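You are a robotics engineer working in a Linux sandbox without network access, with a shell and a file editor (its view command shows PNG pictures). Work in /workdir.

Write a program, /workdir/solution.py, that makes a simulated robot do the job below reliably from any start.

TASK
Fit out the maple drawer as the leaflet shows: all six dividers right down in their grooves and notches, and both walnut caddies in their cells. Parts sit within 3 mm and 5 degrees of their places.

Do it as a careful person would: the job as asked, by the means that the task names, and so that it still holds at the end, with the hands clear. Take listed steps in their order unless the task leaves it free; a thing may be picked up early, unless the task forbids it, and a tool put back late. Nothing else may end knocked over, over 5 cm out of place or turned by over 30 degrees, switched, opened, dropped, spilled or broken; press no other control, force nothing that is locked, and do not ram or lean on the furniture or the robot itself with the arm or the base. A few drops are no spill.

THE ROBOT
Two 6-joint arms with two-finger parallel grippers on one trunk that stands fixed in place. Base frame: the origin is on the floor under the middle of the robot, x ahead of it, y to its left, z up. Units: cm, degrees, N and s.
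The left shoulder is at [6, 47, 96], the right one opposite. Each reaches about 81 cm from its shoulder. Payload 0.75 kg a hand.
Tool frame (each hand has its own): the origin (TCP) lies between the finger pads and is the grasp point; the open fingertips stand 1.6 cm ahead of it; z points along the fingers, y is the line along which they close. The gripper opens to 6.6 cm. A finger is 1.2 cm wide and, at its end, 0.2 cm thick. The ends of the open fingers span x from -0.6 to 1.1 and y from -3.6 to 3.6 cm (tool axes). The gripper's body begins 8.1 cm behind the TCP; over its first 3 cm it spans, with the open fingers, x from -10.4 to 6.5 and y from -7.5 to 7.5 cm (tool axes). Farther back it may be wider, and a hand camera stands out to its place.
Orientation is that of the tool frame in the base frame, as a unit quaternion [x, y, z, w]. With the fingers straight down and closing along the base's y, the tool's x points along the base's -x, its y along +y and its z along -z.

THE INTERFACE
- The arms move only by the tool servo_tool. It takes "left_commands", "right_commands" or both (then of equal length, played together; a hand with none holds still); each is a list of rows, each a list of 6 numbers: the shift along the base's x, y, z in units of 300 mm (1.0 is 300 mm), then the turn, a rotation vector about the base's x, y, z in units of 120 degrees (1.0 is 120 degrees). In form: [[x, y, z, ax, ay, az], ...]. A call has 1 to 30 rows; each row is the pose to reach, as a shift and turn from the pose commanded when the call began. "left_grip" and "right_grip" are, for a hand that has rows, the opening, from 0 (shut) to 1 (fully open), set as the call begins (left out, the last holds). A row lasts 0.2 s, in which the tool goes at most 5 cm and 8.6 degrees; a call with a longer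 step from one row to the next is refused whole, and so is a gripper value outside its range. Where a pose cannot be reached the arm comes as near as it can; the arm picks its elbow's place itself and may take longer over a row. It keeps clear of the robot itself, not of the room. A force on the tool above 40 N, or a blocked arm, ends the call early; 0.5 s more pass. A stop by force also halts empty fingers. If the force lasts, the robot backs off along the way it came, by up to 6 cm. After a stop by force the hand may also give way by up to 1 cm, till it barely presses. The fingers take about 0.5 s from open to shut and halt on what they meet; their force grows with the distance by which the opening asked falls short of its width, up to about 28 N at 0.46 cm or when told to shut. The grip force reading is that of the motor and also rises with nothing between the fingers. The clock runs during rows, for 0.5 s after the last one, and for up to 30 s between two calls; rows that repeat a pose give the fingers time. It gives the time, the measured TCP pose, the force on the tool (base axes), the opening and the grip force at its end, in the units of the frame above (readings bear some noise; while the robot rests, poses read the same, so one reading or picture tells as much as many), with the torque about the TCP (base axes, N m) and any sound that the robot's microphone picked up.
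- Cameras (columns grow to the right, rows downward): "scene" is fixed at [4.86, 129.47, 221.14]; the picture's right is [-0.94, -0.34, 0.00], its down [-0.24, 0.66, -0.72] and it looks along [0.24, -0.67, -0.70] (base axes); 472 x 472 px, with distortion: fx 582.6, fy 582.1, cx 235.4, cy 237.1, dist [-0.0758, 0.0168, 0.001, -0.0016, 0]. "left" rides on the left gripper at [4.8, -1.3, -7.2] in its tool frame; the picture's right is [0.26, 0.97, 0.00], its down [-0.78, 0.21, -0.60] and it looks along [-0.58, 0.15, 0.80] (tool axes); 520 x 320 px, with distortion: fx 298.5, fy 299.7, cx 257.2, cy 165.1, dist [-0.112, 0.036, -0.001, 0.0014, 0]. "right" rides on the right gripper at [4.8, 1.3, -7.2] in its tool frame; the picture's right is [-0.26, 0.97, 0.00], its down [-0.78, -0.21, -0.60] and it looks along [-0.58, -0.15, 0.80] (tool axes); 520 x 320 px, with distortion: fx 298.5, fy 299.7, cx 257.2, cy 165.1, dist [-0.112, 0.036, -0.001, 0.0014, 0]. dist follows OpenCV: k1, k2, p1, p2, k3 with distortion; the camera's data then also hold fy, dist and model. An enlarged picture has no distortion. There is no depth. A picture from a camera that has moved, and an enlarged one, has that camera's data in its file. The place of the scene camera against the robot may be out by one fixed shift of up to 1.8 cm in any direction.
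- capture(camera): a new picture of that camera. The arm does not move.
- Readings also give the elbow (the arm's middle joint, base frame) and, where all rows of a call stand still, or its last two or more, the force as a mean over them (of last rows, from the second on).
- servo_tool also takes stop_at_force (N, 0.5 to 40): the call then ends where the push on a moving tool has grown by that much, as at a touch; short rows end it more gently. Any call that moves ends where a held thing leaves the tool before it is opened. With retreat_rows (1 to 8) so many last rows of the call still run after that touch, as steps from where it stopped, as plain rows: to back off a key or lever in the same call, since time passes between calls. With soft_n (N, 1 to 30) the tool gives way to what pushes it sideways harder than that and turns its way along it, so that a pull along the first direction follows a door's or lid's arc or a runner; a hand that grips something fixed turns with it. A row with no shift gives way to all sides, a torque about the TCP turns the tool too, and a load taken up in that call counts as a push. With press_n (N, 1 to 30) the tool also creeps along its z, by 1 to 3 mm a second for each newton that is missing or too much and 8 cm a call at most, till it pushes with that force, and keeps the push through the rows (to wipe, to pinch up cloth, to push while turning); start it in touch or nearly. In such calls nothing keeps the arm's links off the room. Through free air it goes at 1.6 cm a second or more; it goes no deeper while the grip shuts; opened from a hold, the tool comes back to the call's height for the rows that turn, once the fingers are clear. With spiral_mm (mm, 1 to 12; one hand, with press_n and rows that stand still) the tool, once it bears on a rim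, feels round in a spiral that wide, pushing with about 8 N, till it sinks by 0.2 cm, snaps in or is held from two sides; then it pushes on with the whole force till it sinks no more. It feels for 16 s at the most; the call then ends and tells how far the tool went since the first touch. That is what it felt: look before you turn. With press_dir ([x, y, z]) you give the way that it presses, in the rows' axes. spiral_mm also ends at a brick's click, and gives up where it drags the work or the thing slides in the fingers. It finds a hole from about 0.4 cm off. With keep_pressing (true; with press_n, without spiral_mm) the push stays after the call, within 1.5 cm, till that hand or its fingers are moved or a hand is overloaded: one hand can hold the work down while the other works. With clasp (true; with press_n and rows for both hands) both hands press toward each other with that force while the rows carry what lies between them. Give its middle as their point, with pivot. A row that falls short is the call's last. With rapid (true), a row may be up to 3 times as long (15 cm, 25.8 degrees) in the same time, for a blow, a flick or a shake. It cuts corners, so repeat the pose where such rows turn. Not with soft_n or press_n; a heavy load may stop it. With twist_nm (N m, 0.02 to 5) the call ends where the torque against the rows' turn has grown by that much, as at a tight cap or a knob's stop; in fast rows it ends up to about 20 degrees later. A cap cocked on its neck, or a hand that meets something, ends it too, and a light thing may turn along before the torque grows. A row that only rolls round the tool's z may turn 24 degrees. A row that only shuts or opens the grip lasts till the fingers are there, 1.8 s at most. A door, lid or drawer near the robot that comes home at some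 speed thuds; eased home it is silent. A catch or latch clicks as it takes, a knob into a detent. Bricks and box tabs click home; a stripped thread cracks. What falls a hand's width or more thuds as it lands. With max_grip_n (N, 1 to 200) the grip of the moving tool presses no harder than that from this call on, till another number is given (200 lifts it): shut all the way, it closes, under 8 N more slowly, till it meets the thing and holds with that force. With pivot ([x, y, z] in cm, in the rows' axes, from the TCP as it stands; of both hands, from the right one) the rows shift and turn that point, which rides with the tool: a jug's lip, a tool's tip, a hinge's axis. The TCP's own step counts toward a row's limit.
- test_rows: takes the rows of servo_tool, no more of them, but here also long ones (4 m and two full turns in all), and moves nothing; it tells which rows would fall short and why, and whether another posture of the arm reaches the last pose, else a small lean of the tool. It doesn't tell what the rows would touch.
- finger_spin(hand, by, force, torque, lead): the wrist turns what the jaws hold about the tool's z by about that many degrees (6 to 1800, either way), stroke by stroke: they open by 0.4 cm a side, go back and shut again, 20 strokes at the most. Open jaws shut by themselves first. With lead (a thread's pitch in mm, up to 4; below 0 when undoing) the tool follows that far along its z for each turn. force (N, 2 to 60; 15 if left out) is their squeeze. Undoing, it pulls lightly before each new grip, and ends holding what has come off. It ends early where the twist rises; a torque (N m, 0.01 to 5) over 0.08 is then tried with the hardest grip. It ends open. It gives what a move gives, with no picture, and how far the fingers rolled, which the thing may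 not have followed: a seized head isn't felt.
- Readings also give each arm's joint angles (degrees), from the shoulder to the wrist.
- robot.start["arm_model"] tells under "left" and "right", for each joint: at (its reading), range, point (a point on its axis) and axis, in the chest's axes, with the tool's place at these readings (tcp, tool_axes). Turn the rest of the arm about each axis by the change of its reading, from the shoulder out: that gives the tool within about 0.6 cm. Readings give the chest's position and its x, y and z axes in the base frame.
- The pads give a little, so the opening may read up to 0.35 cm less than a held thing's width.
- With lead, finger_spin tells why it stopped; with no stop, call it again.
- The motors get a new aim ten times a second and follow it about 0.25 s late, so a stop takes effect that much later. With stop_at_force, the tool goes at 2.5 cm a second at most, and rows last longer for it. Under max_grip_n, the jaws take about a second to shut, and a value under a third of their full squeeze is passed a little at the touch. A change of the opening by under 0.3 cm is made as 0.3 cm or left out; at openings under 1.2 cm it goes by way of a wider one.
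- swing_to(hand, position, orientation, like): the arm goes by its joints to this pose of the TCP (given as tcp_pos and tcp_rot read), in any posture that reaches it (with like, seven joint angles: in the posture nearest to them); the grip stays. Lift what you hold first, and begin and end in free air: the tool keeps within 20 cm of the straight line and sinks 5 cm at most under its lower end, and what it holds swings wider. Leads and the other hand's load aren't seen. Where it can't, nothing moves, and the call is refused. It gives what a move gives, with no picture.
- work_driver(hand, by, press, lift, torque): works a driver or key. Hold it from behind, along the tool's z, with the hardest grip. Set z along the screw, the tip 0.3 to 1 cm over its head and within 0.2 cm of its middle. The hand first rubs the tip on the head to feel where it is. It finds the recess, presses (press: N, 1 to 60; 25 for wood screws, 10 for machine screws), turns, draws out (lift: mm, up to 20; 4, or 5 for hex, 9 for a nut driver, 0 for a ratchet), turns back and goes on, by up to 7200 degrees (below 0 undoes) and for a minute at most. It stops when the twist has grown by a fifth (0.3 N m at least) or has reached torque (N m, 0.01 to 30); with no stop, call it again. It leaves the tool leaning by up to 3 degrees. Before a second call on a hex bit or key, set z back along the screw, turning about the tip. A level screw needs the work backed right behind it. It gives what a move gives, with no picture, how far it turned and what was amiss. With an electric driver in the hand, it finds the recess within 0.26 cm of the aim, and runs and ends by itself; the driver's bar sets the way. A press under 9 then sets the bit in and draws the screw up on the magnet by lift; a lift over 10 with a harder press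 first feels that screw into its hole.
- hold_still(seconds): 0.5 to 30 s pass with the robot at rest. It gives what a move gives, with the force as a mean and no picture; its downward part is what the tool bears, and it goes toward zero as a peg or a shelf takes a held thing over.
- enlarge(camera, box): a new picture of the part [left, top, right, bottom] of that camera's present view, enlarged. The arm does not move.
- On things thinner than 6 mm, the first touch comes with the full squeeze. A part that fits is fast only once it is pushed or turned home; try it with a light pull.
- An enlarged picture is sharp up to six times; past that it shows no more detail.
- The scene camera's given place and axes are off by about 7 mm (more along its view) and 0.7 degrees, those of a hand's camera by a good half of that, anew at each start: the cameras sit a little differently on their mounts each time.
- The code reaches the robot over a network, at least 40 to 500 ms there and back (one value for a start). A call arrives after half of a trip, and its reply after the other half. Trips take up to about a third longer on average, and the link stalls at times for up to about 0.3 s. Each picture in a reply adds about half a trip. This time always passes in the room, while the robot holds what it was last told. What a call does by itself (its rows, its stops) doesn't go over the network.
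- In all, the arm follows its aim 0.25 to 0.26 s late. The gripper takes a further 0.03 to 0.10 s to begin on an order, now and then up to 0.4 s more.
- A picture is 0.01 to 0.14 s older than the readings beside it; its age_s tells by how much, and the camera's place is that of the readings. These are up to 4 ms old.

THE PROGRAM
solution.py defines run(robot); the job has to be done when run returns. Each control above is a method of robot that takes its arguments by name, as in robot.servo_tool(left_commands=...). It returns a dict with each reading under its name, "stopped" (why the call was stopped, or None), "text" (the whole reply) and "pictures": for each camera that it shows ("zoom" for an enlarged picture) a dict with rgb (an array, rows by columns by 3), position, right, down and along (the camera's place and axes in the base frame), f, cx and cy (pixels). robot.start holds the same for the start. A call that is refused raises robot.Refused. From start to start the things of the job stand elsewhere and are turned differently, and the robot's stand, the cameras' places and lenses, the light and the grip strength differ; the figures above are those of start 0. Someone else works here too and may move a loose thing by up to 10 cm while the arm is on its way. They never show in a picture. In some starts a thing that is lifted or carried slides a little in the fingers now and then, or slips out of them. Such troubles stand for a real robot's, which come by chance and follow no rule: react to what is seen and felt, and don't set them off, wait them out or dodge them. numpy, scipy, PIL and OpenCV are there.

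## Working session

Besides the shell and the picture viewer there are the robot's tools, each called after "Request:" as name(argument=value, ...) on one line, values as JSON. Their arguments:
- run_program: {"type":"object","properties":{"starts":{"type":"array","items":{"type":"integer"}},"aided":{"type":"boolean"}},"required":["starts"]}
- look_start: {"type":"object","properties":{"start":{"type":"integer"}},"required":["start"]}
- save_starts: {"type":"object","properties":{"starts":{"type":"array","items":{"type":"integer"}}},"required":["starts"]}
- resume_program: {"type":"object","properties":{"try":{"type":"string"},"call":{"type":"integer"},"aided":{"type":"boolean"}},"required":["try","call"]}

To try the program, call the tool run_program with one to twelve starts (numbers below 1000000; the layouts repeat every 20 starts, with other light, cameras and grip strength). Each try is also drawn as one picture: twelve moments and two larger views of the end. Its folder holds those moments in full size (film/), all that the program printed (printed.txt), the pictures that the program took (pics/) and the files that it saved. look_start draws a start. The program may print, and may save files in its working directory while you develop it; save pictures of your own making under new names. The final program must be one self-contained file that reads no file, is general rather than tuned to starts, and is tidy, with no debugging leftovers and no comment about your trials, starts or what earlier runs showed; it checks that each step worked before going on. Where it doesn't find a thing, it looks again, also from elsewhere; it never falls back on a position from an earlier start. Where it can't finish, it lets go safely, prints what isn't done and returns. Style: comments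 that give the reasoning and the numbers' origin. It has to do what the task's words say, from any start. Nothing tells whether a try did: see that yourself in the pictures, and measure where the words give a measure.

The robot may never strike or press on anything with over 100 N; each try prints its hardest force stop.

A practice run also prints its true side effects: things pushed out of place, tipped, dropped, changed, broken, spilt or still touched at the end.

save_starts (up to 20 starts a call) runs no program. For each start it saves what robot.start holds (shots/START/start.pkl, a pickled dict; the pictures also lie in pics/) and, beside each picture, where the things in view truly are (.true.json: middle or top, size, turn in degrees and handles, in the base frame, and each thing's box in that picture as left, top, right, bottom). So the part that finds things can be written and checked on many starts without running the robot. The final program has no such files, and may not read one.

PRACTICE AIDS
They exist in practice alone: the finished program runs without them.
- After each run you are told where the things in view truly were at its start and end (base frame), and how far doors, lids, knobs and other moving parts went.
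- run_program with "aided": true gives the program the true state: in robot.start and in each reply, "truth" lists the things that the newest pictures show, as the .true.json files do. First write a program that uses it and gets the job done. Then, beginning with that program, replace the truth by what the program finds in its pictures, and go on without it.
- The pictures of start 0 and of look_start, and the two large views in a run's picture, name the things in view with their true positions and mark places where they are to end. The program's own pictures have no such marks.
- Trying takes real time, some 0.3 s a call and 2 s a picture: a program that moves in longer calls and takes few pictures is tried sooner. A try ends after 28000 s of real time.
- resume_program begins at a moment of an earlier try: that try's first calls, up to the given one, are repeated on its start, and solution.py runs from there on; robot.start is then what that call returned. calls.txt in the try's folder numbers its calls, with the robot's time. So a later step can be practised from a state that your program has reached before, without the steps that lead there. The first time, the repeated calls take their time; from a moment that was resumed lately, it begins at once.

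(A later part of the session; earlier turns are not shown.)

```bash
cd /workdir; cat src/p3_vision.py src/p4_arm.py
```

```text
# ---------------------------------------------------------------- pictures

# How each wood looks on top and on its sides: log brightness against maple, log of red
# over green. Only the direction of the change across an edge is used.
LOOKS = {'maple': [(0.0, 0.17), (-0.35, 0.2)], 'cherry': [(-0.55, 0.55), (-0.9, 0.68)],
         'walnut': [(-0.9, 0.3), (-1.5, 0.35)], 'board': [(-0.35, 0.12), (-0.6, 0.15)]}
BACKGROUND = [(-0.3, 0.15)] * 2


def grown(mask, pixels):
    return cv2.dilate(mask.astype(np.uint8), np.ones((2 * pixels + 1,) * 2, np.uint8)) > 0


class View:
    """A pinhole camera that rides on a frame, with the pixels that the robot hides."""

    def __init__(self, frame, mount, f, centre, size):
        self.frame, self.mount, self.f, self.centre = frame, mount, f, np.array(centre)
        self.size = np.array(size)
        self.hidden = np.zeros(size[::-1], bool)
        self.refresh()

    def refresh(self):
        self.T = self.frame.pose() @ self.mount

    def pin(self, frame):
        """Tie the view to a frame that stays, as its camera moves on."""
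        self.frame, self.mount = frame, inv(frame.pose()) @ self.T
        return self

    def project(self, points):
        C = apply(inv(self.T), points)
        return C[..., :2] / np.maximum(C[..., 2:], 0.1) * self.f + self.centre, C[..., 2]

    def pixel_size(self, point):
        return norm(point - self.T[:3, 3]) / self.f

    def rays(self, pixels):
        return np.c_[(pixels - self.centre) / self.f, np.ones(len(pixels))] @ self.T[:3, :3].T

    def outline(self, points):
        """The pixels that the hull of these points covers."""
        mask = np.zeros(self.hidden.shape, np.uint8)
        cv2.fillConvexPoly(mask, cv2.convexHull(self.project(points)[0].round().astype(np.int32)), 1)
        return mask > 0

    def discs(self, balls, extra=0.0):
        """The pixels that balls [x, y, z, radius] cover."""
        mask = np.zeros(self.hidden.shape, np.uint8)
        for pixel, depth, radius in zip(*self.project(balls[:, :3]), balls[:, 3] + extra):
            if depth > radius:
                cv2.circle(mask, tuple(map(int, pixel)), int(1.15 * self.f * radius / depth), 1, -1)
        return mask > 0

    def develop(self, rgb):
        """Take a picture in and sort its pixels by colour. The light differs, so colours
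        are taken against the pale wood that fills most of any picture of the table."""
        self.rgb = cv2.GaussianBlur(rgb.astype(np.float32), (0, 0), 0.7)
        log = np.log(self.rgb + 4)
        light, red, yellow = log.mean(2), log[..., 0] - log[..., 1], log[..., 1] - log[..., 2]
        wood = (light >= np.percentile(light, 55)) & (abs(yellow - 0.3) < 0.2) & (abs(red - 0.13) < 0.15)
        wood |= not wood.any()
        light, red, yellow = (a - np.median(a[wood]) for a in (light, red, yellow))
        tint = red + 0.12 * light       # wood grows redder in the shade; this takes that out
        self.colours = {'cherry': np.clip((tint - 0.11) / 0.1, 0, 1) * (yellow > -0.15),
                        'walnut': np.clip(np.min([-0.45 - light, 4 * (red - yellow - 0.04), 5 * (0.15 - tint),
                                                  4 * (red + 0.08), 4 * (yellow + 0.32)], 0) / 0.25, 0, 1)}
        grey = ((light < -0.45) & (red < 0.03) & (yellow < -0.06)).astype(np.uint8)
        self.grey = cv2.morphologyEx(grey, cv2.MORPH_OPEN, np.ones((3, 3), np.uint8)) > 0


def cast(bodies, origin, rays):
    """For each ray the distance (in lengths of the ray), body and normal that it first meets."""
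    every = np.arange(len(rays))
    far, which, normal = np.full(len(rays), 1e3), np.full(len(rays), -1), np.zeros((len(rays), 3))
    for k, body in enumerate(bodies):
        T = body.pose()
        local = rays @ T[:3, :3] + 1e-9
        t = (body.shape.boxes[:, :, None] - apply(inv(T), origin)) / local
        entry = t.min(1)
        near = entry.max(2)
        near[(near > t.max(1).min(2)) | (near < 0)] = np.inf
        box = near.argmin(0)
        hit = near[box, every] < far
        axis = entry[box, every].argmax(1)
        far[hit], which[hit] = near[box, every][hit], k
        normal[hit] = (T[:3, :3].T[axis] * -np.sign(local[every, axis])[:, None])[hit]
    return far, which, normal


class Edges:
    """Points on the edges of the wanted bodies that a view should show, some pixels apart."""

    def __init__(self, view, bodies, wanted, spacing=6):
        view.refresh()
        found = [self._points(view, body, spacing) for body in wanted]
        self.owner = np.repeat(np.arange(len(wanted)), [len(f[0]) for f in found])
        self.pixel, self.depth, self.across, self.slope, self.edge = map(np.concatenate, zip(*found))
        self.edge = self.edge * len(wanted) + self.owner
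        self._keep(cast(bodies, view.T[:3, 3], view.rays(self.pixel))[0] > self.depth - 0.06)

    def _keep(self, which):
        for name, values in vars(self).items():
            setattr(self, name, values[which])

    @staticmethod
    def _points(view, body, spacing):
        T, shape = body.pose(), body.shape
        pixel, depth = view.project(apply(T, shape.points))
        inside = (depth > 1.5) & (pixel > 3).all(1) & (pixel < view.size - 4).all(1)
        advance = np.minimum(norm(np.diff(pixel, axis=0, prepend=pixel[:1])), spacing)
        advance[np.diff(shape.edge, prepend=-1) != 0] = spacing
        keep = np.flatnonzero(inside & (np.diff(np.cumsum(advance) // spacing, prepend=-1) > 0))
        keep = keep[~view.hidden[tuple(pixel[keep].round().astype(int).T[::-1])]]
        points, pixel, depth = shape.points[keep], pixel[keep], depth[keep]
        along = unit(view.project(apply(T, points + 0.01 * shape.along[keep]))[0] - pixel)
        across = along[:, ::-1] * [-1, 1]
        # Pixels that the edge moves across itself for each component of a step of the body.
        inward = -(across * (pixel - view.centre)).sum(1) / view.f
        push = np.c_[across, inward] * (view.f / depth)[:, None] @ view.T[:3, :3].T @ T[:3, :3]
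        return pixel, depth, across, np.c_[push, np.cross(points, push)], shape.edge[keep]

    def expect(self, view, bodies):
        """Work out how the look should change across each edge, and drop the flush ones."""
        looks = np.array([LOOKS[body.shape.wood] for body in bodies] + [BACKGROUND])
        sides = []
        for sign in (-1, 1):
            rays = view.rays(self.pixel + 1.3 * sign * self.across)
            far, which, normal = cast(bodies, view.T[:3, 3], rays)
            sides.append((looks[which, (normal[:, Z] < 0.7) * 1], which, normal, rays * far[:, None]))
        (look0, which0, normal0, hit0), (look1, which1, normal1, hit1) = sides
        parallel = (which0 == which1) & ((normal0 * normal1).sum(1) > 0.9)
        rise = ((hit1 - hit0) * normal0).sum(1)
        self.change = look1 - look0
        self.change[:, 0] += 0.6 * np.sign(rise) * (parallel & (abs(rise) < 0.6))   # grooves are dark
        self._keep(~parallel | (abs(rise) > 0.1))

    def measure(self, view, reach):
        """Offsets and strengths of the three best steps in the picture across each edge."""
        offsets = np.arange(-reach - 2, reach + 2.1, 0.5)
        along = self.across[:, None, None, ::-1] * [1, -1] * np.array([[-2], [0], [2]])
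        grid = self.pixel[:, None, None] + self.across[:, None, None] * offsets[:, None, None] + along
        u, v = grid.reshape(len(grid), -1, 2).astype(np.float32).transpose(2, 0, 1)
        colour = cv2.remap(view.rgb, u, v, cv2.INTER_CUBIC, borderMode=cv2.BORDER_REPLICATE)
        colour = colour.reshape(len(grid), -1, 3, 3).mean(2)
        hidden = cv2.remap(view.hidden.astype(np.uint8), u, v, cv2.INTER_NEAREST, borderValue=1)
        hidden = hidden.reshape(len(grid), -1, 3).any(2)[:, 2:-2]
        rise = colour[:, 2:] - colour[:, :-2]
        ratio = rise / (cv2.blur(colour, (13, 1))[:, 1:-1] + 15)
        seen = np.stack([ratio.mean(2), 2 * (ratio[..., 0] - ratio[..., 1])], 2)
        expected = self.change * [1, 2]
        self.plain = norm(expected) > 0.5       # otherwise the change may go either way
        score = np.where(self.plain[:, None], (seen * unit(expected)[:, None]).sum(2), norm(seen))
        peak = score[:, 1:-1]
        peak = peak * ((peak > score[:, :-2]) & (peak >= score[:, 2:]) & (peak > 0.025) & ~hidden)
        i, j = np.arange(len(grid))[:, None], np.argsort(-peak, 1)[:, :3]
        a, b, c = (norm(rise)[i, j + k] for k in range(3))
        fine = np.clip(0.25 * (a - c) / np.minimum(a - 2 * b + c, -1e-6), -0.75, 0.75)
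        return offsets[j + 2] + fine, peak[i, j]

    def precision(self, view):
        """Weight of each point: 0.5 px of noise of its own, and an error that it shares
        with its whole edge, 0.25 px from blur and 0.15 mm from the model."""
        _, edge, count = np.unique(self.edge, return_inverse=True, return_counts=True)
        return 1 / (0.5 ** 2 + count[edge] / 2 * (0.25 ** 2 + (0.015 * view.f / self.depth) ** 2))


def fit_edges(belief, view, bodies, wanted):
    """Put the correction on trial that lays the model's edges on the picture's. Gives its
    information and, for each body, the share and the number of its plain edge points found."""
    for reach in (10, 5, 2.5):
        edges = Edges(view, bodies, wanted)
        edges.expect(view, bodies)
        if len(edges.owner) < 10:
            return np.zeros_like(belief.P), {body: (0.0, 0) for body in wanted}
        offsets, strengths = edges.measure(view, reach)
        J = np.zeros((len(offsets), len(belief.x)))
        for k, body in enumerate(wanted):
            J[edges.owner == k] = edges.slope[edges.owner == k] @ body.motion_against(view.frame)
        window = np.minimum(reach, 2 + 3 * np.sqrt(abs((J @ belief.P * J).sum(1))))
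        offsets, precision = offsets + (J @ belief.x)[:, None], edges.precision(view)
        for narrowing in 0.75 ** np.arange(7):
            width = np.maximum(0.9, 0.75 * window * narrowing)
            miss = (offsets - (J @ belief.x)[:, None]) / width[:, None]
            weights = np.minimum(strengths / 0.12, 1) * np.exp(-0.5 * miss ** 2)
            weights /= weights.sum(1, keepdims=True) + 0.15      # the rest: no edge is the right one
            trust = J.T * (precision * (0.9 / width))
            H = trust * weights.sum(1) @ J
            belief.x = belief.solve(H, trust @ (weights * offsets).sum(1))
    view.refresh()
    view.edges, view.weights = edges, weights.sum(1)
    found = [weights.sum(1)[edges.plain & (edges.owner == k)] for k in range(len(wanted))]
    return H, {body: (w.sum() / max(len(w), 1), len(w)) for body, w in zip(wanted, found)}


BOX_EDGES = np.array([(i, i | bit) for i in range(8) for bit in (1, 2, 4) if not i & bit])


def covered(view, sums, corners):
    """Sum of a map over the outline of each of many boxes; sums runs along the map's rows."""
    pixel = view.project(corners)[0].astype(np.float32)
    top, bottom = (np.clip(a, 0, view.size[1] - 1) for a in (pixel[..., 1].min(1), pixel[..., 1].max(1)))
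    rows = top[:, None] + np.outer(bottom - top, np.arange(0.5, 20, dtype=np.float32) / 20)
    a, b = pixel[:, None, BOX_EDGES[:, 0]], pixel[:, None, BOX_EDGES[:, 1]]
    t = (rows[..., None] - a[..., 1]) / (b[..., 1] - a[..., 1] + 1e-4)
    column, crosses = a[..., 0] + t * (b[..., 0] - a[..., 0]), (t >= 0) & (t <= 1)
    left, right = np.where(crosses, column, 1e4).min(2), np.where(crosses, column, -1).max(2)
    left, right = (np.clip(c + 0.5, 0, view.size[0]).astype(int) for c in (np.minimum(left, right), right))
    rows = rows.round().astype(int)
    return (sums[rows, right] - sums[rows, left]).mean(1) * (bottom - top)


def search(looks, T, boxes, doubt, tries):
    """The step of the pose T, drawn from the covariance doubt, that lays the boxes riding on
    it on most evidence in the looks (view, evidence); and that evidence, in cm2 at T. The best
    draws are varied less and less."""
    rng = np.random.default_rng(0)
    looks = [(view, np.pad(np.cumsum(evidence, 1), ((0, 0), (1, 0))) * view.pixel_size(T[:3, 3]) ** 2)
             for view, evidence in looks]
    values, vectors = np.linalg.eigh(doubt)
    root = vectors * np.sqrt(abs(values))
    draws = np.r_[np.zeros((1, 6)), 1.3 * rng.normal(size=(tries, 6))]
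    for width in (0.5, 0.3, 0.2, 0.12, 0.07, 0.04, 0.02, 0):
        steps = draws @ root.T
        R = Rotation.from_rotvec(steps[:, 3:]).as_matrix()
        score = sum(covered(view, sums, apply(T, corners @ R.transpose(0, 2, 1) + steps[:, None, :3]))
                    for corners in boxes for view, sums in looks)
        best = np.argsort(0.002 * abs(score.max()) * (draws ** 2).sum(1) - score)[:25]
        draws = np.r_[draws[best], np.repeat(draws[best], 16, 0) + width * rng.normal(size=(400, 6))]
    return steps[best[0]], score[best[0]]


# ---------------------------------------------------------------- the arms

JOINTS = [0, 1, 3, 4, 5, 6]             # the readings list a third joint that never moves
DOWN = np.diag([-1.0, 1.0, -1.0])       # fingers down, closing along y
OPEN = 6.6

# Outline of the open +y finger as its camera sees it, in tool axes: upper edge, the tip's
# two corners, lower edge. Triangulated from the two hand cameras.
FINGER = np.array([[1.69, 4.82, -2.0], [0.95, 3.33, 1.6], [-0.03, 3.28, 1.48], [-1.23, 3.6, -2.0]])


def finger_balls(opening):
    """Balls [x, y, z, radius] in tool axes that fill the fingers; they taper as FINGER does."""
    balls = []
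    for back in (0.3, 1.0, 1.9, 3.0, 4.4, 6.2, 8.2):
        radius = max(0.3, 0.1 + 0.21 * back)
        for x in (-0.05 - 0.33 * back + radius, 0.95 + 0.2 * back - radius):
            balls += [[x, side * (opening / 2 + radius), 1.6 - back, radius] for side in (-1, 1)]
    return np.array(balls)


# The rest of the hand, as the other hand's camera shows it: the fingers' rail, the housing
# and its bracket, the camera on either side, motor and wrist.
HAND_BALLS = np.array([[0.6, y, -10.0, 2.6] for y in (-5, 0, 5)] + [[-8.0, 0, -10.8, 3.2], [-4.0, 0, -12.0, 2.5]]
                      + [[5.3, y, -8.3, 1.5] for y in (-1.3, 1.3)] + [[0, 0, -14.5, 3.5], [0, 0, -20.0, 4.0]])


class Linkage(Frame):
    """An arm's six joints from the shoulder on. What is uncertain is each joint's zero."""

    def __init__(self, belief, parent, model):
        super().__init__(belief, parent, None, np.full(6, 3 * DEG))
        points = np.array(model['point'])
        self.side = np.sign(model['axis'][0][Z])      # the left arm counts three joints backward
        self.lengths = norm(np.diff([points[1], points[3], points[5], model['tcp']], axis=0))
        upper = rot(Z, -self.side * model['at'][0] * DEG) @ (points[3] - points[1])
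        self.crank = np.arctan2(upper[X], upper[Z]) - model['at'][1] * DEG     # the elbow is set off
        self.limits = np.array(model['range'])[JOINTS] * DEG
        self.q, self.zeros = np.zeros(6), np.zeros(6)

    def forward(self, q):
        """The tool's pose, and the axis of each joint and a point on it."""
        A = rot(Z, self.side * q[0])
        B = A @ rot(Y, q[1] + q[2] - np.pi / 2)
        C = B @ rot(X, self.side * q[3]) @ rot(Y, q[4])
        elbow = A @ rot(Y, q[1] + self.crank)[:, Z] * self.lengths[0]
        wrist = elbow + B[:, X] * self.lengths[1]
        T = pose(C @ rot(X, self.side * q[5]) @ rot(Y, np.pi / 2), wrist + C[:, X] * self.lengths[2])
        axes = np.array([self.side * A[:, Z], A[:, Y], A[:, Y], self.side * B[:, X], C[:, Y], self.side * C[:, X]])
        return T, axes, np.array([np.zeros(3), np.zeros(3), elbow, wrist, wrist, wrist])

    def backward(self, T):
        """Joint angles, elbow up, that put the tool at T; None where it is too far."""
        (a, b, c), R = self.lengths, T[:3, :3]
        wrist = T[:3, 3] - R[:, Z] * c
        far = norm(wrist)
        if not 15 < far < a + b:
            return None
        heading = np.arctan2(wrist[Y], wrist[X])
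        lean = np.arccos(wrist[Z] / far) - np.arccos((a * a + far * far - b * b) / (2 * a * far))
        bend = np.arccos((far * far - a * a - b * b) / (2 * a * b))
        M = (rot(Z, heading) @ rot(Y, lean + bend - np.pi / 2)).T @ R @ rot(Y, -np.pi / 2)
        return np.array([self.side * heading, lean - self.crank, bend + self.crank,
                         self.side * np.arctan2(M[1, 0], -M[2, 0]), np.arccos(np.clip(M[0, 0], -1, 1)),
                         self.side * np.arctan2(M[0, 1], M[0, 2])])

    def rates(self, q):
        """Shift and turn of the tool, in the shoulder's axes, for each joint's turn."""
        T, axes, points = self.forward(q)
        return np.c_[np.cross(axes, T[:3, 3] - points), axes].T

    def true_angles(self):
        return self.q + self.zeros + self.belief.x[self.slot]

    def settle(self):
        self.zeros = self.zeros + self.belief.x[self.slot]

    def own_pose(self):
        return self.forward(self.true_angles())[0]

    def own_motion(self):
        return adjoint(pose(self.own_pose()[:3, :3].T)) @ self.rates(self.true_angles())


class Arm:
    """One arm, moved by its joints: rows are the poses of chosen joint angles, so that none
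    can be out of reach. Angles q are those that the motors read."""

    WANDER = spread(0.04, 0.06)     # what the calibration leaves unexplained, anew in each posture

    def __init__(self, robot, name, belief, arms):
        self.robot, self.name, self.belief, self.arms = robot, name, belief, arms
        model, picture = robot.start['arm_model'][name], robot.start['pictures'][name]
        self.shoulder = np.array(model['point'][1]) + np.round(robot.start['chest position'], 1)
        self.base = Frame(belief, None, pose(p=self.shoulder), spread(0.6, (0.6, 0.6, 0.3)))
        self.links = Linkage(belief, self.base, model)
        self.wrist = Frame(belief, self.links, pose(), spread(0.5, 0.4))
        self.hand = Frame(belief, self.wrist, pose(), self.WANDER)      # carries the camera
        self.tool = Frame(belief, self.hand, pose(), spread((0.04, 0.03, 0.08), 0.3))
        self.held = None
        self.lags = np.zeros((2, 6))
        self.read(robot.start)
        self.mount = inv(pose(p=self.shoulder) @ self.links.forward(self.q)[0]) @ camera_pose(picture)
        self.goal = self.aim = None     # the angles last wanted, and those commanded for them

    @property
    def q(self):
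        return self.links.q

    def read(self, reply):
        """Take in the readings. They are rounded, so tool pose and elbow sharpen the angles."""
        value = lambda key: np.array(reply[f'{self.name}_{key}'], float)
        q = value('joint angles')[JOINTS] * DEG
        T, axes, points = self.links.forward(q)
        told = pose(Rotation.from_quat(value('tcp_rot')).as_matrix(), value('tcp_pos') - self.shoulder)
        elbow_rates = np.cross(axes, points[2] - points).T * (np.arange(6) < 2)
        weights = 1 / np.repeat([0.015, 0.001, 0.015, 0.0006, 0.0006], 3)     # noise of each kind
        A = np.r_[self.links.rates(q), elbow_rates, np.eye(6)] * weights[:, None]
        b = np.r_[gap(told, T), value('elbow') - self.shoulder - points[2], np.zeros(6)] * weights
        self.opening = float(value('opening'))
        self.arrive(q + np.linalg.lstsq(A, b, rcond=None)[0])

    def read_camera(self, picture):
        """A picture comes without readings, but the joints creep; its camera's place tells how far."""
        told = pose(p=-self.shoulder) @ camera_pose(picture) @ inv(self.mount)
        self.arrive(self.q + np.linalg.solve(self.links.rates(self.q), gap(told, self.links.forward(self.q)[0])))

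    def arrive(self, q):
        kept = np.exp(-norm(q - self.q) / (40 * DEG))
        self.belief.P[self.hand.slot, :] *= kept
        self.belief.P[:, self.hand.slot] *= kept
        self.hand.loosen(self.WANDER * np.sqrt(1 - kept ** 2))
        self.hand.local = step(kept * unstep(self.hand.local))
        self.links.q = q

    # Where things are for given angles, and the other way round.

    def tip(self):
        return self.wrist.local @ self.hand.local @ self.tool.local

    def tool_at(self, q):
        return self.base.local @ self.links.forward(q + self.links.zeros)[0] @ self.tip()

    def angles_for(self, T, margin=6 * DEG):
        """Angles that truly put the tool at T. None near a joint's limit, or where elbow or
        wrist are so straight that the robot might take the other way round them."""
        true = self.links.backward(inv(self.base.local) @ T @ inv(self.tip()))
        if true is None:
            return None
        q = true - self.links.zeros
        free = (q > self.links.limits[:, 0] + margin) & (q < self.links.limits[:, 1] - margin)
        bend = min(min(q[2], true[2]) - self.links.crank - 3 * DEG, q[4], true[4])
        return q if free.all() and bend > 3 * DEG + 2 * margin else None

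    def balls(self, q=None, opening=None):
        """Balls [x, y, z, radius] that fill fingers, hand and arm."""
        q = self.q if q is None else q
        balls = moved(self.tool_at(q), np.r_[finger_balls(self.opening if opening is None else opening), HAND_BALLS])
        shoulder, elbow, wrist = apply(self.base.local, self.links.forward(q + self.links.zeros)[2][1:4])
        links = np.r_[np.linspace(shoulder, elbow, 6)[2:], np.linspace(elbow, wrist, 8)[1:-1]]
        return np.r_[balls, np.c_[links, np.full(len(links), 4.5)]]

    # Moving.

    def lag(self, q, way):
        """How far the command must lead the angles q, for joints that turn up (+1), down (-1)
        or not at all (0): the sag under the arm's weight, plus the friction, which grows with
        that load. The figures are this type of arm's means; self.lags learns the rest."""
        T, axes, points = self.links.forward(q)
        elbow, wrist = points[2], points[3]
        load = np.zeros(6)      # N m, from the links' masses in kg and the joints that bear them
        for mass, centre, n in ((0.8, 0.7 * elbow, 2), (0.75, (elbow + wrist) / 2, 3),
                                (0.9, 0.6 * wrist + 0.4 * T[:3, 3], 5)):
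            load[:n] += (axes * np.cross(centre - points, [0, 0, -0.0981 * mass])).sum(1)[:n]
        sag = np.array([0, -0.15 - 0.13 * load[1], -0.6, -load[3], -0.08, 0]) * DEG
        friction = np.array([0.26, 0.15 + 0.08 * load[1], 0.34, 0.12, 0.14, 0.22]) * DEG
        return sag + self.lags[0] + way * (friction + self.lags[1])

    def aim_at(self, q):
        """Command the angles outright. Rows count from the commanded pose, which no reading
        tells, so it is set like this at first and after any stop."""
        self.goal, self.aim = q, q + self.lag(q, 0)
        T = self.links.forward(self.aim)[0]
        reply = self.robot.swing_to(hand=self.name, position=(T[:3, 3] + self.shoulder).tolist(),
                                    orientation=Rotation.from_matrix(T[:3, :3]).as_quat().tolist(),
                                    like=np.insert(q / DEG, 2, 0).tolist())
        for arm in self.arms:
            arm.read(reply)

    def send(self, aims, **options):
        """Play commanded angles as rows; False if the robot stopped early. Twenty rows of
        8 degrees stay under the half turn that a rotation vector can tell."""
        scale = np.repeat([30, 120 * DEG], 3)
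        for first in range(0, len(aims), 20):
            batch, T = aims[first:first + 20], self.links.forward(self.aim)[0]
            rows = [(gap(self.links.forward(aim)[0], T) / scale).tolist() for aim in batch]
            reply = self.robot.servo_tool(**{f'{self.name}_commands': rows}, **options)
            self.aim = batch[-1]
            for arm in self.arms:
                arm.read(reply)
            if reply['stopped']:
                print(f"The {self.name} arm stopped: {reply['stopped']}")
                self.aim_at(self.q)
                return False
        return True

    def travel(self, route):
        """Go through the angles of a route, at up to 4.5 cm and 8 degrees a row."""
        corners = [self.aim] + [q + self.lag(q, 0) for q in route]
        fine = np.concatenate([np.linspace(a, b, 24, endpoint=False) for a, b in zip(corners, corners[1:])]
                              + [corners[-1:]])
        poses = [self.links.forward(aim)[0] for aim in fine]
        steps = np.array([gap(b, a) for a, b in zip(poses, poses[1:])])
        rows = np.r_[0, np.cumsum(np.maximum(norm(steps[:, :3]) / 4.5, norm(steps[:, 3:]) / (7.8 * DEG)) + 1e-9)]
        pace = np.r_[0.3, 0.7, np.ones(int(rows[-1])), 0.6, 0.3, 0.1, 0]      # ease in and out
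        marks = np.cumsum(pace) / pace.sum() * rows[-1]
        self.goal = route[-1]
        return self.send(np.array([np.interp(marks, rows, column) for column in fine.T]).T)

    def line(self, B, pace=0.3, free=True, **options):
        """Take the tool straight to B, pace cm a row, leading each joint by its lag. Where it
        ends in free air, what is left over improves the lags; only in part, since the joints
        stick and slip by some 0.15 degrees at random. False if the robot stopped early."""
        A = self.tool_at(self.goal)
        whole = unstep(inv(A) @ B)
        count = int(max(norm(whole[:3]), 12 * norm(whole[3:])) / pace) + 2
        aims, way, last = [self.aim], np.zeros(6), self.q
        for share in np.linspace(0, 1, count + 1)[1:]:
            q = self.angles_for(A @ step(share * whole), 2 * DEG)
            if q is None:
                raise Trouble(f'the {self.name} arm does not reach')
            moves = abs(q - last) > 0.04 * DEG
            way, last = np.where(moves, np.sign(q - last), way), np.where(moves, q, last)
            aims.append(np.where(way != 0, q + self.lag(q, way), aims[-1]))
        self.goal = q
        arrived = self.send(aims[1:] + aims[-1:] * 2 + [q + self.lag(q, 0)], **options)   # led on, they would creep
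        if arrived and free:
            left = np.clip(q - self.q, -0.5 * DEG, 0.5 * DEG) * abs(way)
            self.lags += [0.25 * left, 0.08 * way * left]
        return arrived

    def grip(self, opening):
        """Open or shut the fingers, without moving."""
        self.send([self.aim] * 3, **{f'{self.name}_grip': min(opening / OPEN, 1.0)})


def camera_pose(picture):
    axes = np.array([picture['right'], picture['down'], picture['along']]).T
    return pose(Rotation.from_matrix(axes).as_matrix(), picture['position'])
```

```bash
cd /workdir; cat src/p5_room.py src/p6_setup.py
```

```text
# ---------------------------------------------------------------- the workplace

# Space kept free for things that are not modelled, as boxes (pose, low, high). On the
# board: the table, cloths up to 13 cm high beside it, and the leaflet, which leans back
# behind it. On the robot's base: its own deck.
KEEP_OUT = [(pose(), (-25, -99, -9), (60, 99, -BOARD)),
            (pose(), (-25, -99, 0), (60, -47, 13)), (pose(), (-25, 51, 0), (60, 99, 8)),
            (pose(rot(Y, 31 * DEG), (17, 0, -BOARD)), (0, -32, 0), (30, 32, 36))]
DECK = (pose(), (-40, -99, 0), (17, 99, 89))


def box_distance(balls, boxes):
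    """The least distance from any ball to any box (pose, low, high)."""
    poses, low, high = boxes
    local = balls[:, :3] @ poses[:, :3, :3] - poses[:, None, :3, 3] @ poses[:, :3, :3]
    outside = np.maximum(low[:, None] - local, local - high[:, None])
    return (norm(np.maximum(outside, 0)) + np.minimum(outside.max(2), 0) - balls[:, 3]).min()


def ball_distance(some, others):
    return (norm(some[:, None, :3] - others[:, :3]) - some[:, 3:] - others[:, 3]).min()


def part_balls(shape, T, spacing=2.4):
    axes = [np.linspace(a + 0.3, b - 0.3, int((b - a - 0.6) / spacing + 1.9)) for a, b in zip(shape.low, shape.high)]
    points = apply(T, list(itertools.product(*axes)))
    return np.c_[points, np.full(len(points), 0.3)]


class Workplace:
    """The robot and the kit as they are believed to be: looking at them, and moving among them."""

    def __init__(self, robot):
        self.robot, self.belief, self.rng = robot, Belief(), np.random.default_rng(0)
        belief = self.belief
        self.arms = []
        self.arms += [Arm(robot, name, belief, self.arms) for name in ('left', 'right')]
        for arm in self.arms:
            arm.aim_at(arm.q)
        self.scene = Frame(belief, None, camera_pose(robot.start['pictures']['scene']), spread(1.3, 0.7))
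        # Until it is found, the kit is somewhere on the table between the arms.
        self.board = Body(belief, 'board', None, pose(p=(43, 0, TABLE + BOARD)), spread((10, 12, 0.3), (0.1, 0.1, 5)))
        # Cleats and racks leave the drawer and the dividers a little play.
        self.drawer = Body(belief, 'drawer', self.board, pose(), spread((0.08, 0.08, 0.01), (0.03, 0.03, 0.2)))
        self.dividers = [Body(belief, name, self.board, pose(p=(0, y, 0)), spread((0.15, 0.04, 0.01), (1, 0.03, 0.2)))
                         for name, y, _ in RACKS]
        self.caddies = [Body(belief, 'caddy', self.board, pose(p=(0, 40, 0)), np.zeros(6)) for _ in range(2)]
        self.parts = self.dividers + self.caddies
        self.known = [self.board, self.drawer] + self.dividers      # the caddies join when found

    def other(self, arm):
        return self.arms[arm is self.arms[0]]

    # Keeping clear.

    def boxes(self, without=()):
        """Boxes to keep clear of. While a part is missing, it might stand anywhere."""
        boxes = [(T, *box) for body in self.known if body not in without
                 for T in [body.pose()] for box in body.shape.boxes]
        boxes += [DECK] + [(self.board.pose() @ T, low, high) for T, low, high in KEEP_OUT]
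        if any(part not in self.known for part in self.parts):
            boxes.append((self.board.pose(), (-25, -99, 0), (60, 99, 8)))
        return [np.array(column, float) for column in zip(*boxes)]

    def balls(self, arm, q=None):
        """Balls that fill an arm and what it holds."""
        if not arm.held:
            return arm.balls(q)
        T = arm.tool_at(arm.q if q is None else q) @ arm.held.local
        return np.r_[arm.balls(q), part_balls(arm.held.shape, T)]

    def clearance_of(self, arm):
        """A function that tells how far the arm, at given angles, is from everything else.
        The other arm counts as 2.5 cm nearer, since the robot shuns it by its own rules."""
        boxes, other = self.boxes(without=[arm.held]), self.balls(self.other(arm))

        def clearance(q):
            balls = self.balls(arm, q)
            return min(box_distance(balls, boxes), ball_distance(balls, other) - 2.5)
        return clearance

    def margin(self, arm):
        """Clearance wanted on the way: 2 cm for lag and cut corners, and the arm's doubt."""
        return 2 + min(np.sqrt(np.trace(arm.tool.doubt_against(self.drawer)[:3, :3])), 5)

    def route(self, arm, goal):
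        """Angles to go through, or None. Ends that lie closer than the margin lower it."""
        clearance = self.clearance_of(arm)
        need = min(self.margin(arm), clearance(arm.q) - 0.4, clearance(goal) - 0.4)

        def free(route):
            return all(clearance(q) >= need for a, b in zip([arm.q] + route, route)
                       for q in self.rng.permutation(np.linspace(a, b, int(norm(b - a) / (4 * DEG)) + 3)))

        def routes():
            yield [goal]
            for height in (4, 8, 14):
                up, over = (arm.angles_for(raised(arm.tool_at(q), height)) for q in (arm.q, goal))
                yield from ([up, goal], [over, goal], [up, over, goal])
            for wide in np.linspace(5, 30, 60) * DEG:
                via = (arm.q + goal) / 2 + wide * self.rng.normal(size=6) * [1, 0.6, 0.6, 0.5, 0.5, 1.5]
                yield [arm.angles_for(arm.tool_at(via)), goal]
            yield [self.home(arm), goal]
        return next((r for r in routes() if all(q is not None for q in r) and free(r)), None)

    @staticmethod
    def home(arm):
        """High in front of its own shoulder, out of the other arm's way."""
        return arm.angles_for(pose(DOWN, arm.shoulder + (26, 0, 12)))

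    def go(self, arm, goal):
        """Take an arm to these angles, sending the other one home if it is in the way."""
        for _ in range(3 if goal is not None else 0):
            route, other = self.route(arm, goal), self.other(arm)
            if route is None or ball_distance(self.balls(arm, goal), self.balls(other)) < 4:
                away = self.route(other, self.home(other))
                if away:
                    other.travel(away)
                route = self.route(arm, goal)
            if route and arm.travel(route):
                return
        raise Trouble(f'the {arm.name} arm found no free way')

    # Looking.

    def view(self, arm=None, picture=None):
        """The view of an arm's camera, or else the scene camera's; with a picture, or as planned."""
        lens = picture or self.robot.start['pictures'][arm.name if arm else 'scene']
        view = View(arm.hand if arm else self.scene, arm.mount if arm else pose(),
                    lens['f'], (lens['cx'], lens['cy']), lens['rgb'].shape[1::-1])
        others = np.concatenate([a.balls() for a in self.arms if a is not arm])
        if arm:
            roots = [FINGER[1] + 2.1 * (FINGER[0] - FINGER[1]), FINGER[2] + 2.1 * (FINGER[3] - FINGER[2])]
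            finger = np.r_[FINGER[1:3], roots] + [0, (arm.opening - OPEN) / 2, 0]
            for side in (-1, 1):
                view.hidden |= view.outline(apply(arm.tool.pose(), finger * [1, side, 1]))
        if picture:     # near where the robot should be, its grey tells just where it is
            view.develop(picture['rgb'])
            view.hidden |= view.grey & (grown(view.hidden, 30) | view.discs(others, 3) | (arm is None))
        else:
            view.hidden |= view.discs(others)
        view.hidden = grown(view.hidden, 3)
        return view

    def photograph(self, arm=None, points=None):
        """A new picture, enlarged to show these points and a little more."""
        name = arm.name if arm else 'scene'
        whole, lens = self.view(arm), self.robot.start['pictures'][name]
        low, high = np.zeros(2), whole.size
        if points is not None:
            ideal = (whole.project(points)[0] - whole.centre) / whole.f
            r2 = np.minimum((ideal ** 2).sum(1, keepdims=True), 1.2)
            pixel = ideal * (1 + lens['dist'][0] * r2 + lens['dist'][1] * r2 ** 2) * whole.f + whole.centre
            half = np.maximum(np.ptp(pixel, axis=0) / 2 + 8, whole.size / 10)     # at most five times
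            middle = np.clip((pixel.min(0) + pixel.max(0)) / 2, 20, whole.size - 20)
            low, high = np.maximum(middle - half, 0), np.minimum(middle + half, whole.size)
        picture = self.robot.enlarge(camera=name, box=[int(a) for a in (*low, *high)])['pictures']['zoom']
        if arm:
            arm.read_camera(picture)
        return self.view(arm, picture)

    def blur(self, view, body):
        """By how many pixels a body may lie off in a view."""
        C, corners = body.doubt_against(view.frame), body.shape.corners
        worst = max(np.trace(A @ C @ A.T) for A in (np.c_[np.eye(3), -skew(p)] for p in corners))
        return np.sqrt(worst) / view.pixel_size(body.pose()[:3, 3])

    def evidence(self, view, group):
        """+1 where a pixel has the group's colour, -0.7 where not; 0 where the robot hides
        it or another thing accounts for the colour."""
        wood = group[0].shape.wood
        evidence = (1.7 * view.colours[wood] - 0.7) * ~view.hidden
        for body in self.known:
            if body.shape.wood == wood and body not in group:
                evidence[grown(view.outline(apply(body.pose(), body.shape.corners)), 2) & (evidence > 0)] = 0
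        return evidence

    def seek(self, view, leader, group, tries=2000):
        """Put the correction on trial that lays a rigid group of parts on its colour."""
        view.refresh()
        boxes = [apply(body.pose_in(leader), hull) for body in group for hull in body.shape.hulls]
        change, _ = search([(view, self.evidence(view, group))], leader.pose(), boxes,
                           leader.doubt_against(view.frame), tries)
        goal = leader.pose_in(view.frame) @ step(change)
        for _ in range(3):
            self.belief.explain(leader.motion_against(view.frame), unstep(inv(leader.pose_in(view.frame)) @ goal))

    def fit(self, view, wanted):
        """Fit the wanted bodies, leaving out those whose edges are not where they should be."""
        start = self.belief.x.copy()
        H, found = fit_edges(self.belief, view, self.known, wanted)
        shown = [body for body in wanted if found[body][1] >= 8]
        good = [body for body in shown if found[body][0] > FOUND]
        if good and good != shown:
            self.belief.x = start
            H = fit_edges(self.belief, view, self.known, [b for b in wanted if b in good or b not in shown])[0]
        return H, found, good

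    def examine(self, view, subject=None):
        """Correct the belief by a picture. Gives the bodies that it shows where they are now
        believed to be. Where edges could be mistaken for others, colour finds the way first."""
        wanted, belief, trials = self.known[1:], self.belief, []
        standing = [d for d in self.dividers if d in self.known and d.parent in (self.board, self.drawer)]
        kit_vague = self.blur(view, self.drawer) > 8
        subject_vague = subject is not None and self.blur(view, subject) > 4
        for by_colour in (False, True) if kit_vague or subject_vague else (False,):
            belief.x[:] = 0
            if by_colour and kit_vague and standing:
                self.seek(view, self.board, standing, 5000)
            if by_colour and subject_vague:
                self.seek(view, subject, [subject])
            H, found, good = self.fit(view, wanted)
            merit = sum((share - 0.4) * count for share, count in found.values())
            trials.append((merit, belief.x.copy(), H, found, good))
        merit, belief.x, H, view.found, good = max(trials, key=lambda trial: trial[0])
        if not good or merit < (40 if kit_vague else 0):
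            belief.x[:], good = 0, []
        belief.accept(H * bool(good))
        view.refresh()
        return good

    def viewpoints(self, arm, target, distances, count):
        """Angles, clear of everything, from which an arm's camera has the target in the upper
        middle of its picture, which the open fingers leave free."""
        clearance, margin = self.clearance_of(arm), self.margin(arm)
        for _ in range(60 * count):
            heading, roll = self.rng.uniform(-np.pi, np.pi, 2)
            sight = rot(Z, heading) @ rot(Y, self.rng.uniform(115, 178) * DEG) @ rot(Z, roll)
            camera = pose(sight @ rot(X, -17 * DEG), target - sight[:, Z] * self.rng.uniform(*distances))
            q = arm.angles_for(camera @ inv(arm.mount) @ arm.tool.local)
            if q is not None and abs(q[3]) < 80 * DEG and abs(q[5]) < 150 * DEG and clearance(q) > margin + 1:
                yield q
                count -= 1
                if not count:
                    return

    def planned_view(self, arm, q):
        """The view that an arm's camera would have at the angles q."""
        now, arm.links.q = arm.q, q
        view = self.view(arm)
        arm.links.q = now
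        return view.pin(self.drawer)


FOUND = 0.5     # a body counts as seen where this share of its plain edge points is matched


class Survey(Workplace):
    """Finding the kit, and calibrating the arms and cameras on it."""

    def find_kit(self):
        """The scene camera tells roughly where the kit is, by the pattern of red dividers."""
        for arm in self.arms:
            self.go(arm, self.home(arm))
        self.seek(self.photograph(), self.board, self.dividers, 12000)
        self.belief.accept(0 * self.belief.P)
        self.board.reset(None, self.board.local, spread((1.5, 1.5, 0.3), (0.1, 0.1, 1.5)))
        return self.examine(self.photograph(None, apply(self.board.pose(), self.board.shape.corners)))

    def find_fingers(self, arm, views):
        """Locate the fingers against the camera. They are the one thing that is dark in every view."""
        light = np.log(np.max([view.rgb.mean(2) for view in views], 0) + 10)
        t = np.linspace(0.1, 0.9, 12)[:, None, None]
        lines = np.stack([FINGER[:-1], FINGER[1:]], 1)
        lines = np.r_[lines, lines[:, ::-1] * [1, -1, 1]]      # the finger lies to the left of each line
        points, along = lines[:, 0] + t * (lines[:, 1] - lines[:, 0]), unit(lines[:, 1] - lines[:, 0])
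        view, shift = views[0], np.zeros(3)
        view.refresh()
        for width in (24, 16, 10, 6, 3, 2, 1, 1):
            shifts = shift + np.r_[np.zeros((1, 3)), 0.02 * width * self.rng.normal(size=(600, 3))]
            pixel, ahead = (view.project(apply(arm.hand.pose(), p + shifts[:, None, None]))[0]
                            for p in (points, points + 0.01 * along))
            across = unit(ahead - pixel)[..., ::-1] * [-1, 1]
            contrast = 0
            for offset in np.array([-1, -0.5, 0.5, 1]) * width:
                u, v = (pixel + offset * across).reshape(len(shifts), -1, 2).astype(np.float32).transpose(2, 0, 1)
                contrast += np.sign(offset) * cv2.remap(light, u, v, cv2.INTER_LINEAR, borderMode=cv2.BORDER_REPLICATE)
            shift = shifts[np.minimum(contrast, 2).sum(1).argmax()]
        arm.tool.local = pose(p=shift)

    def calibrate(self, arm):
        """Look at the kit from postures that differ much, first from afar."""
        visited, views = [], []
        for _ in range(16):
            first = len(views) < 2
            side = 0 if first else 10 * np.sign(arm.shoulder[Y]) * (len(views) % 2)
            target = apply(self.drawer.pose(), (0, side, 4))
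            options = list(self.viewpoints(arm, target, (42, 55) if first else (22, 42), 24))
            shown = np.array([len(Edges(self.planned_view(arm, q), self.known, self.dividers if first else
                                        [self.drawer], 12).owner) for q in options])
            novelty = [min([norm((q - v) * [1.5, 1.5, 1.5, 1, 1, 0.7]) for v in visited] + [1.5]) for q in options]
            if not options:
                continue
            visited.append(options[np.argmax(shown ** (2 if first else 0.7) * novelty)])
            self.go(arm, visited[-1])
            view = self.photograph(arm)
            if self.examine(view):
                views.append(view)
            if len(views) == 7:
                self.find_fingers(arm, views)
                return self.go(arm, self.home(arm))
        raise Trouble(f'the {arm.name} camera does not find the drawer')

    def look_at(self, target, earlier):
        """A steep picture of a place from a free hand, from another side than the earlier views."""
        options = []
        for arm in self.arms:
            for q in () if arm.held else self.viewpoints(arm, target, (28, 42), 12):
                view = self.planned_view(arm, q)
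                sight = unit(target - view.T[:3, 3])
                novelty = min([norm(sight - unit(target - v.T[:3, 3])) for v in earlier] + [0.7])
                blocked = view.discs(self.other(arm).balls()).mean()
                options.append((sight[Z] - novelty + 2 * blocked + 0.05 * norm(q - arm.q), arm, q))
        if not options:
            raise Trouble('no camera gets to look there')
        _, arm, q = min(options, key=lambda option: option[0])
        self.go(arm, q)
        return self.photograph(arm)

    def locate(self, *parts):
        """Find parts anew, in the neighbourhood of where they were last believed to be: by
        their colour in several views at once, and then by their edges in two of these."""
        self.known = [body for body in self.known if body not in parts]
        last = {part: part.pose_in(self.drawer)[:3, 3] * [1, 1, 0] for part in parts}
        views = []
        for attempt in range(6):
            missing = [part for part in parts if part not in self.known]
            if not missing:
                return
            target = apply(self.drawer.pose(), last[missing[0]] + (0, 0, 3))
            if not views:
                views.append(self.photograph(None, target + 20 * np.r_[np.eye(3), -np.eye(3)] * [1, 1, 0.3]))
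            for _ in range(1 if attempt else 2):
                view = self.look_at(target + 2 * attempt * self.rng.normal(size=3) * [1, 1, 0], views)
                self.examine(view)
                views.append(view.pin(self.drawer))
            for part in missing:
                self.recognise(part, last[part], views)
        if any(part not in self.known for part in parts):
            raise Trouble(f'a {parts[0].name} is nowhere to be seen')

    def recognise(self, part, near, views):
        looks = [(view, self.evidence(view, [part])) for view in views]
        T = self.drawer.pose() @ pose(p=near)
        for sigma in (spread((8, 8, 0.3), (1, 1, 50)), spread((1, 1, 0.6), (8, 8, 12))):
            change, area = search(looks, T, part.shape.hulls, np.diag(sigma ** 2), 6000)
            T = T @ step(change)
        part.reset(self.drawer, inv(self.drawer.pose()) @ T, spread(0.3, 3))
        self.known.append(part)
        print('   colour', area, unstep(part.pose()) * [1, 1, 1, 57.3, 57.3, 57.3])  # dbg
        if sum(part in self.examine(view) for view in views) < 2:
            self.known.remove(part)
        part.loosen(spread(0.15, 1))
        print('   edges', part in self.known, unstep(part.pose()) * [1, 1, 1, 57.3, 57.3, 57.3])  # dbg
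```

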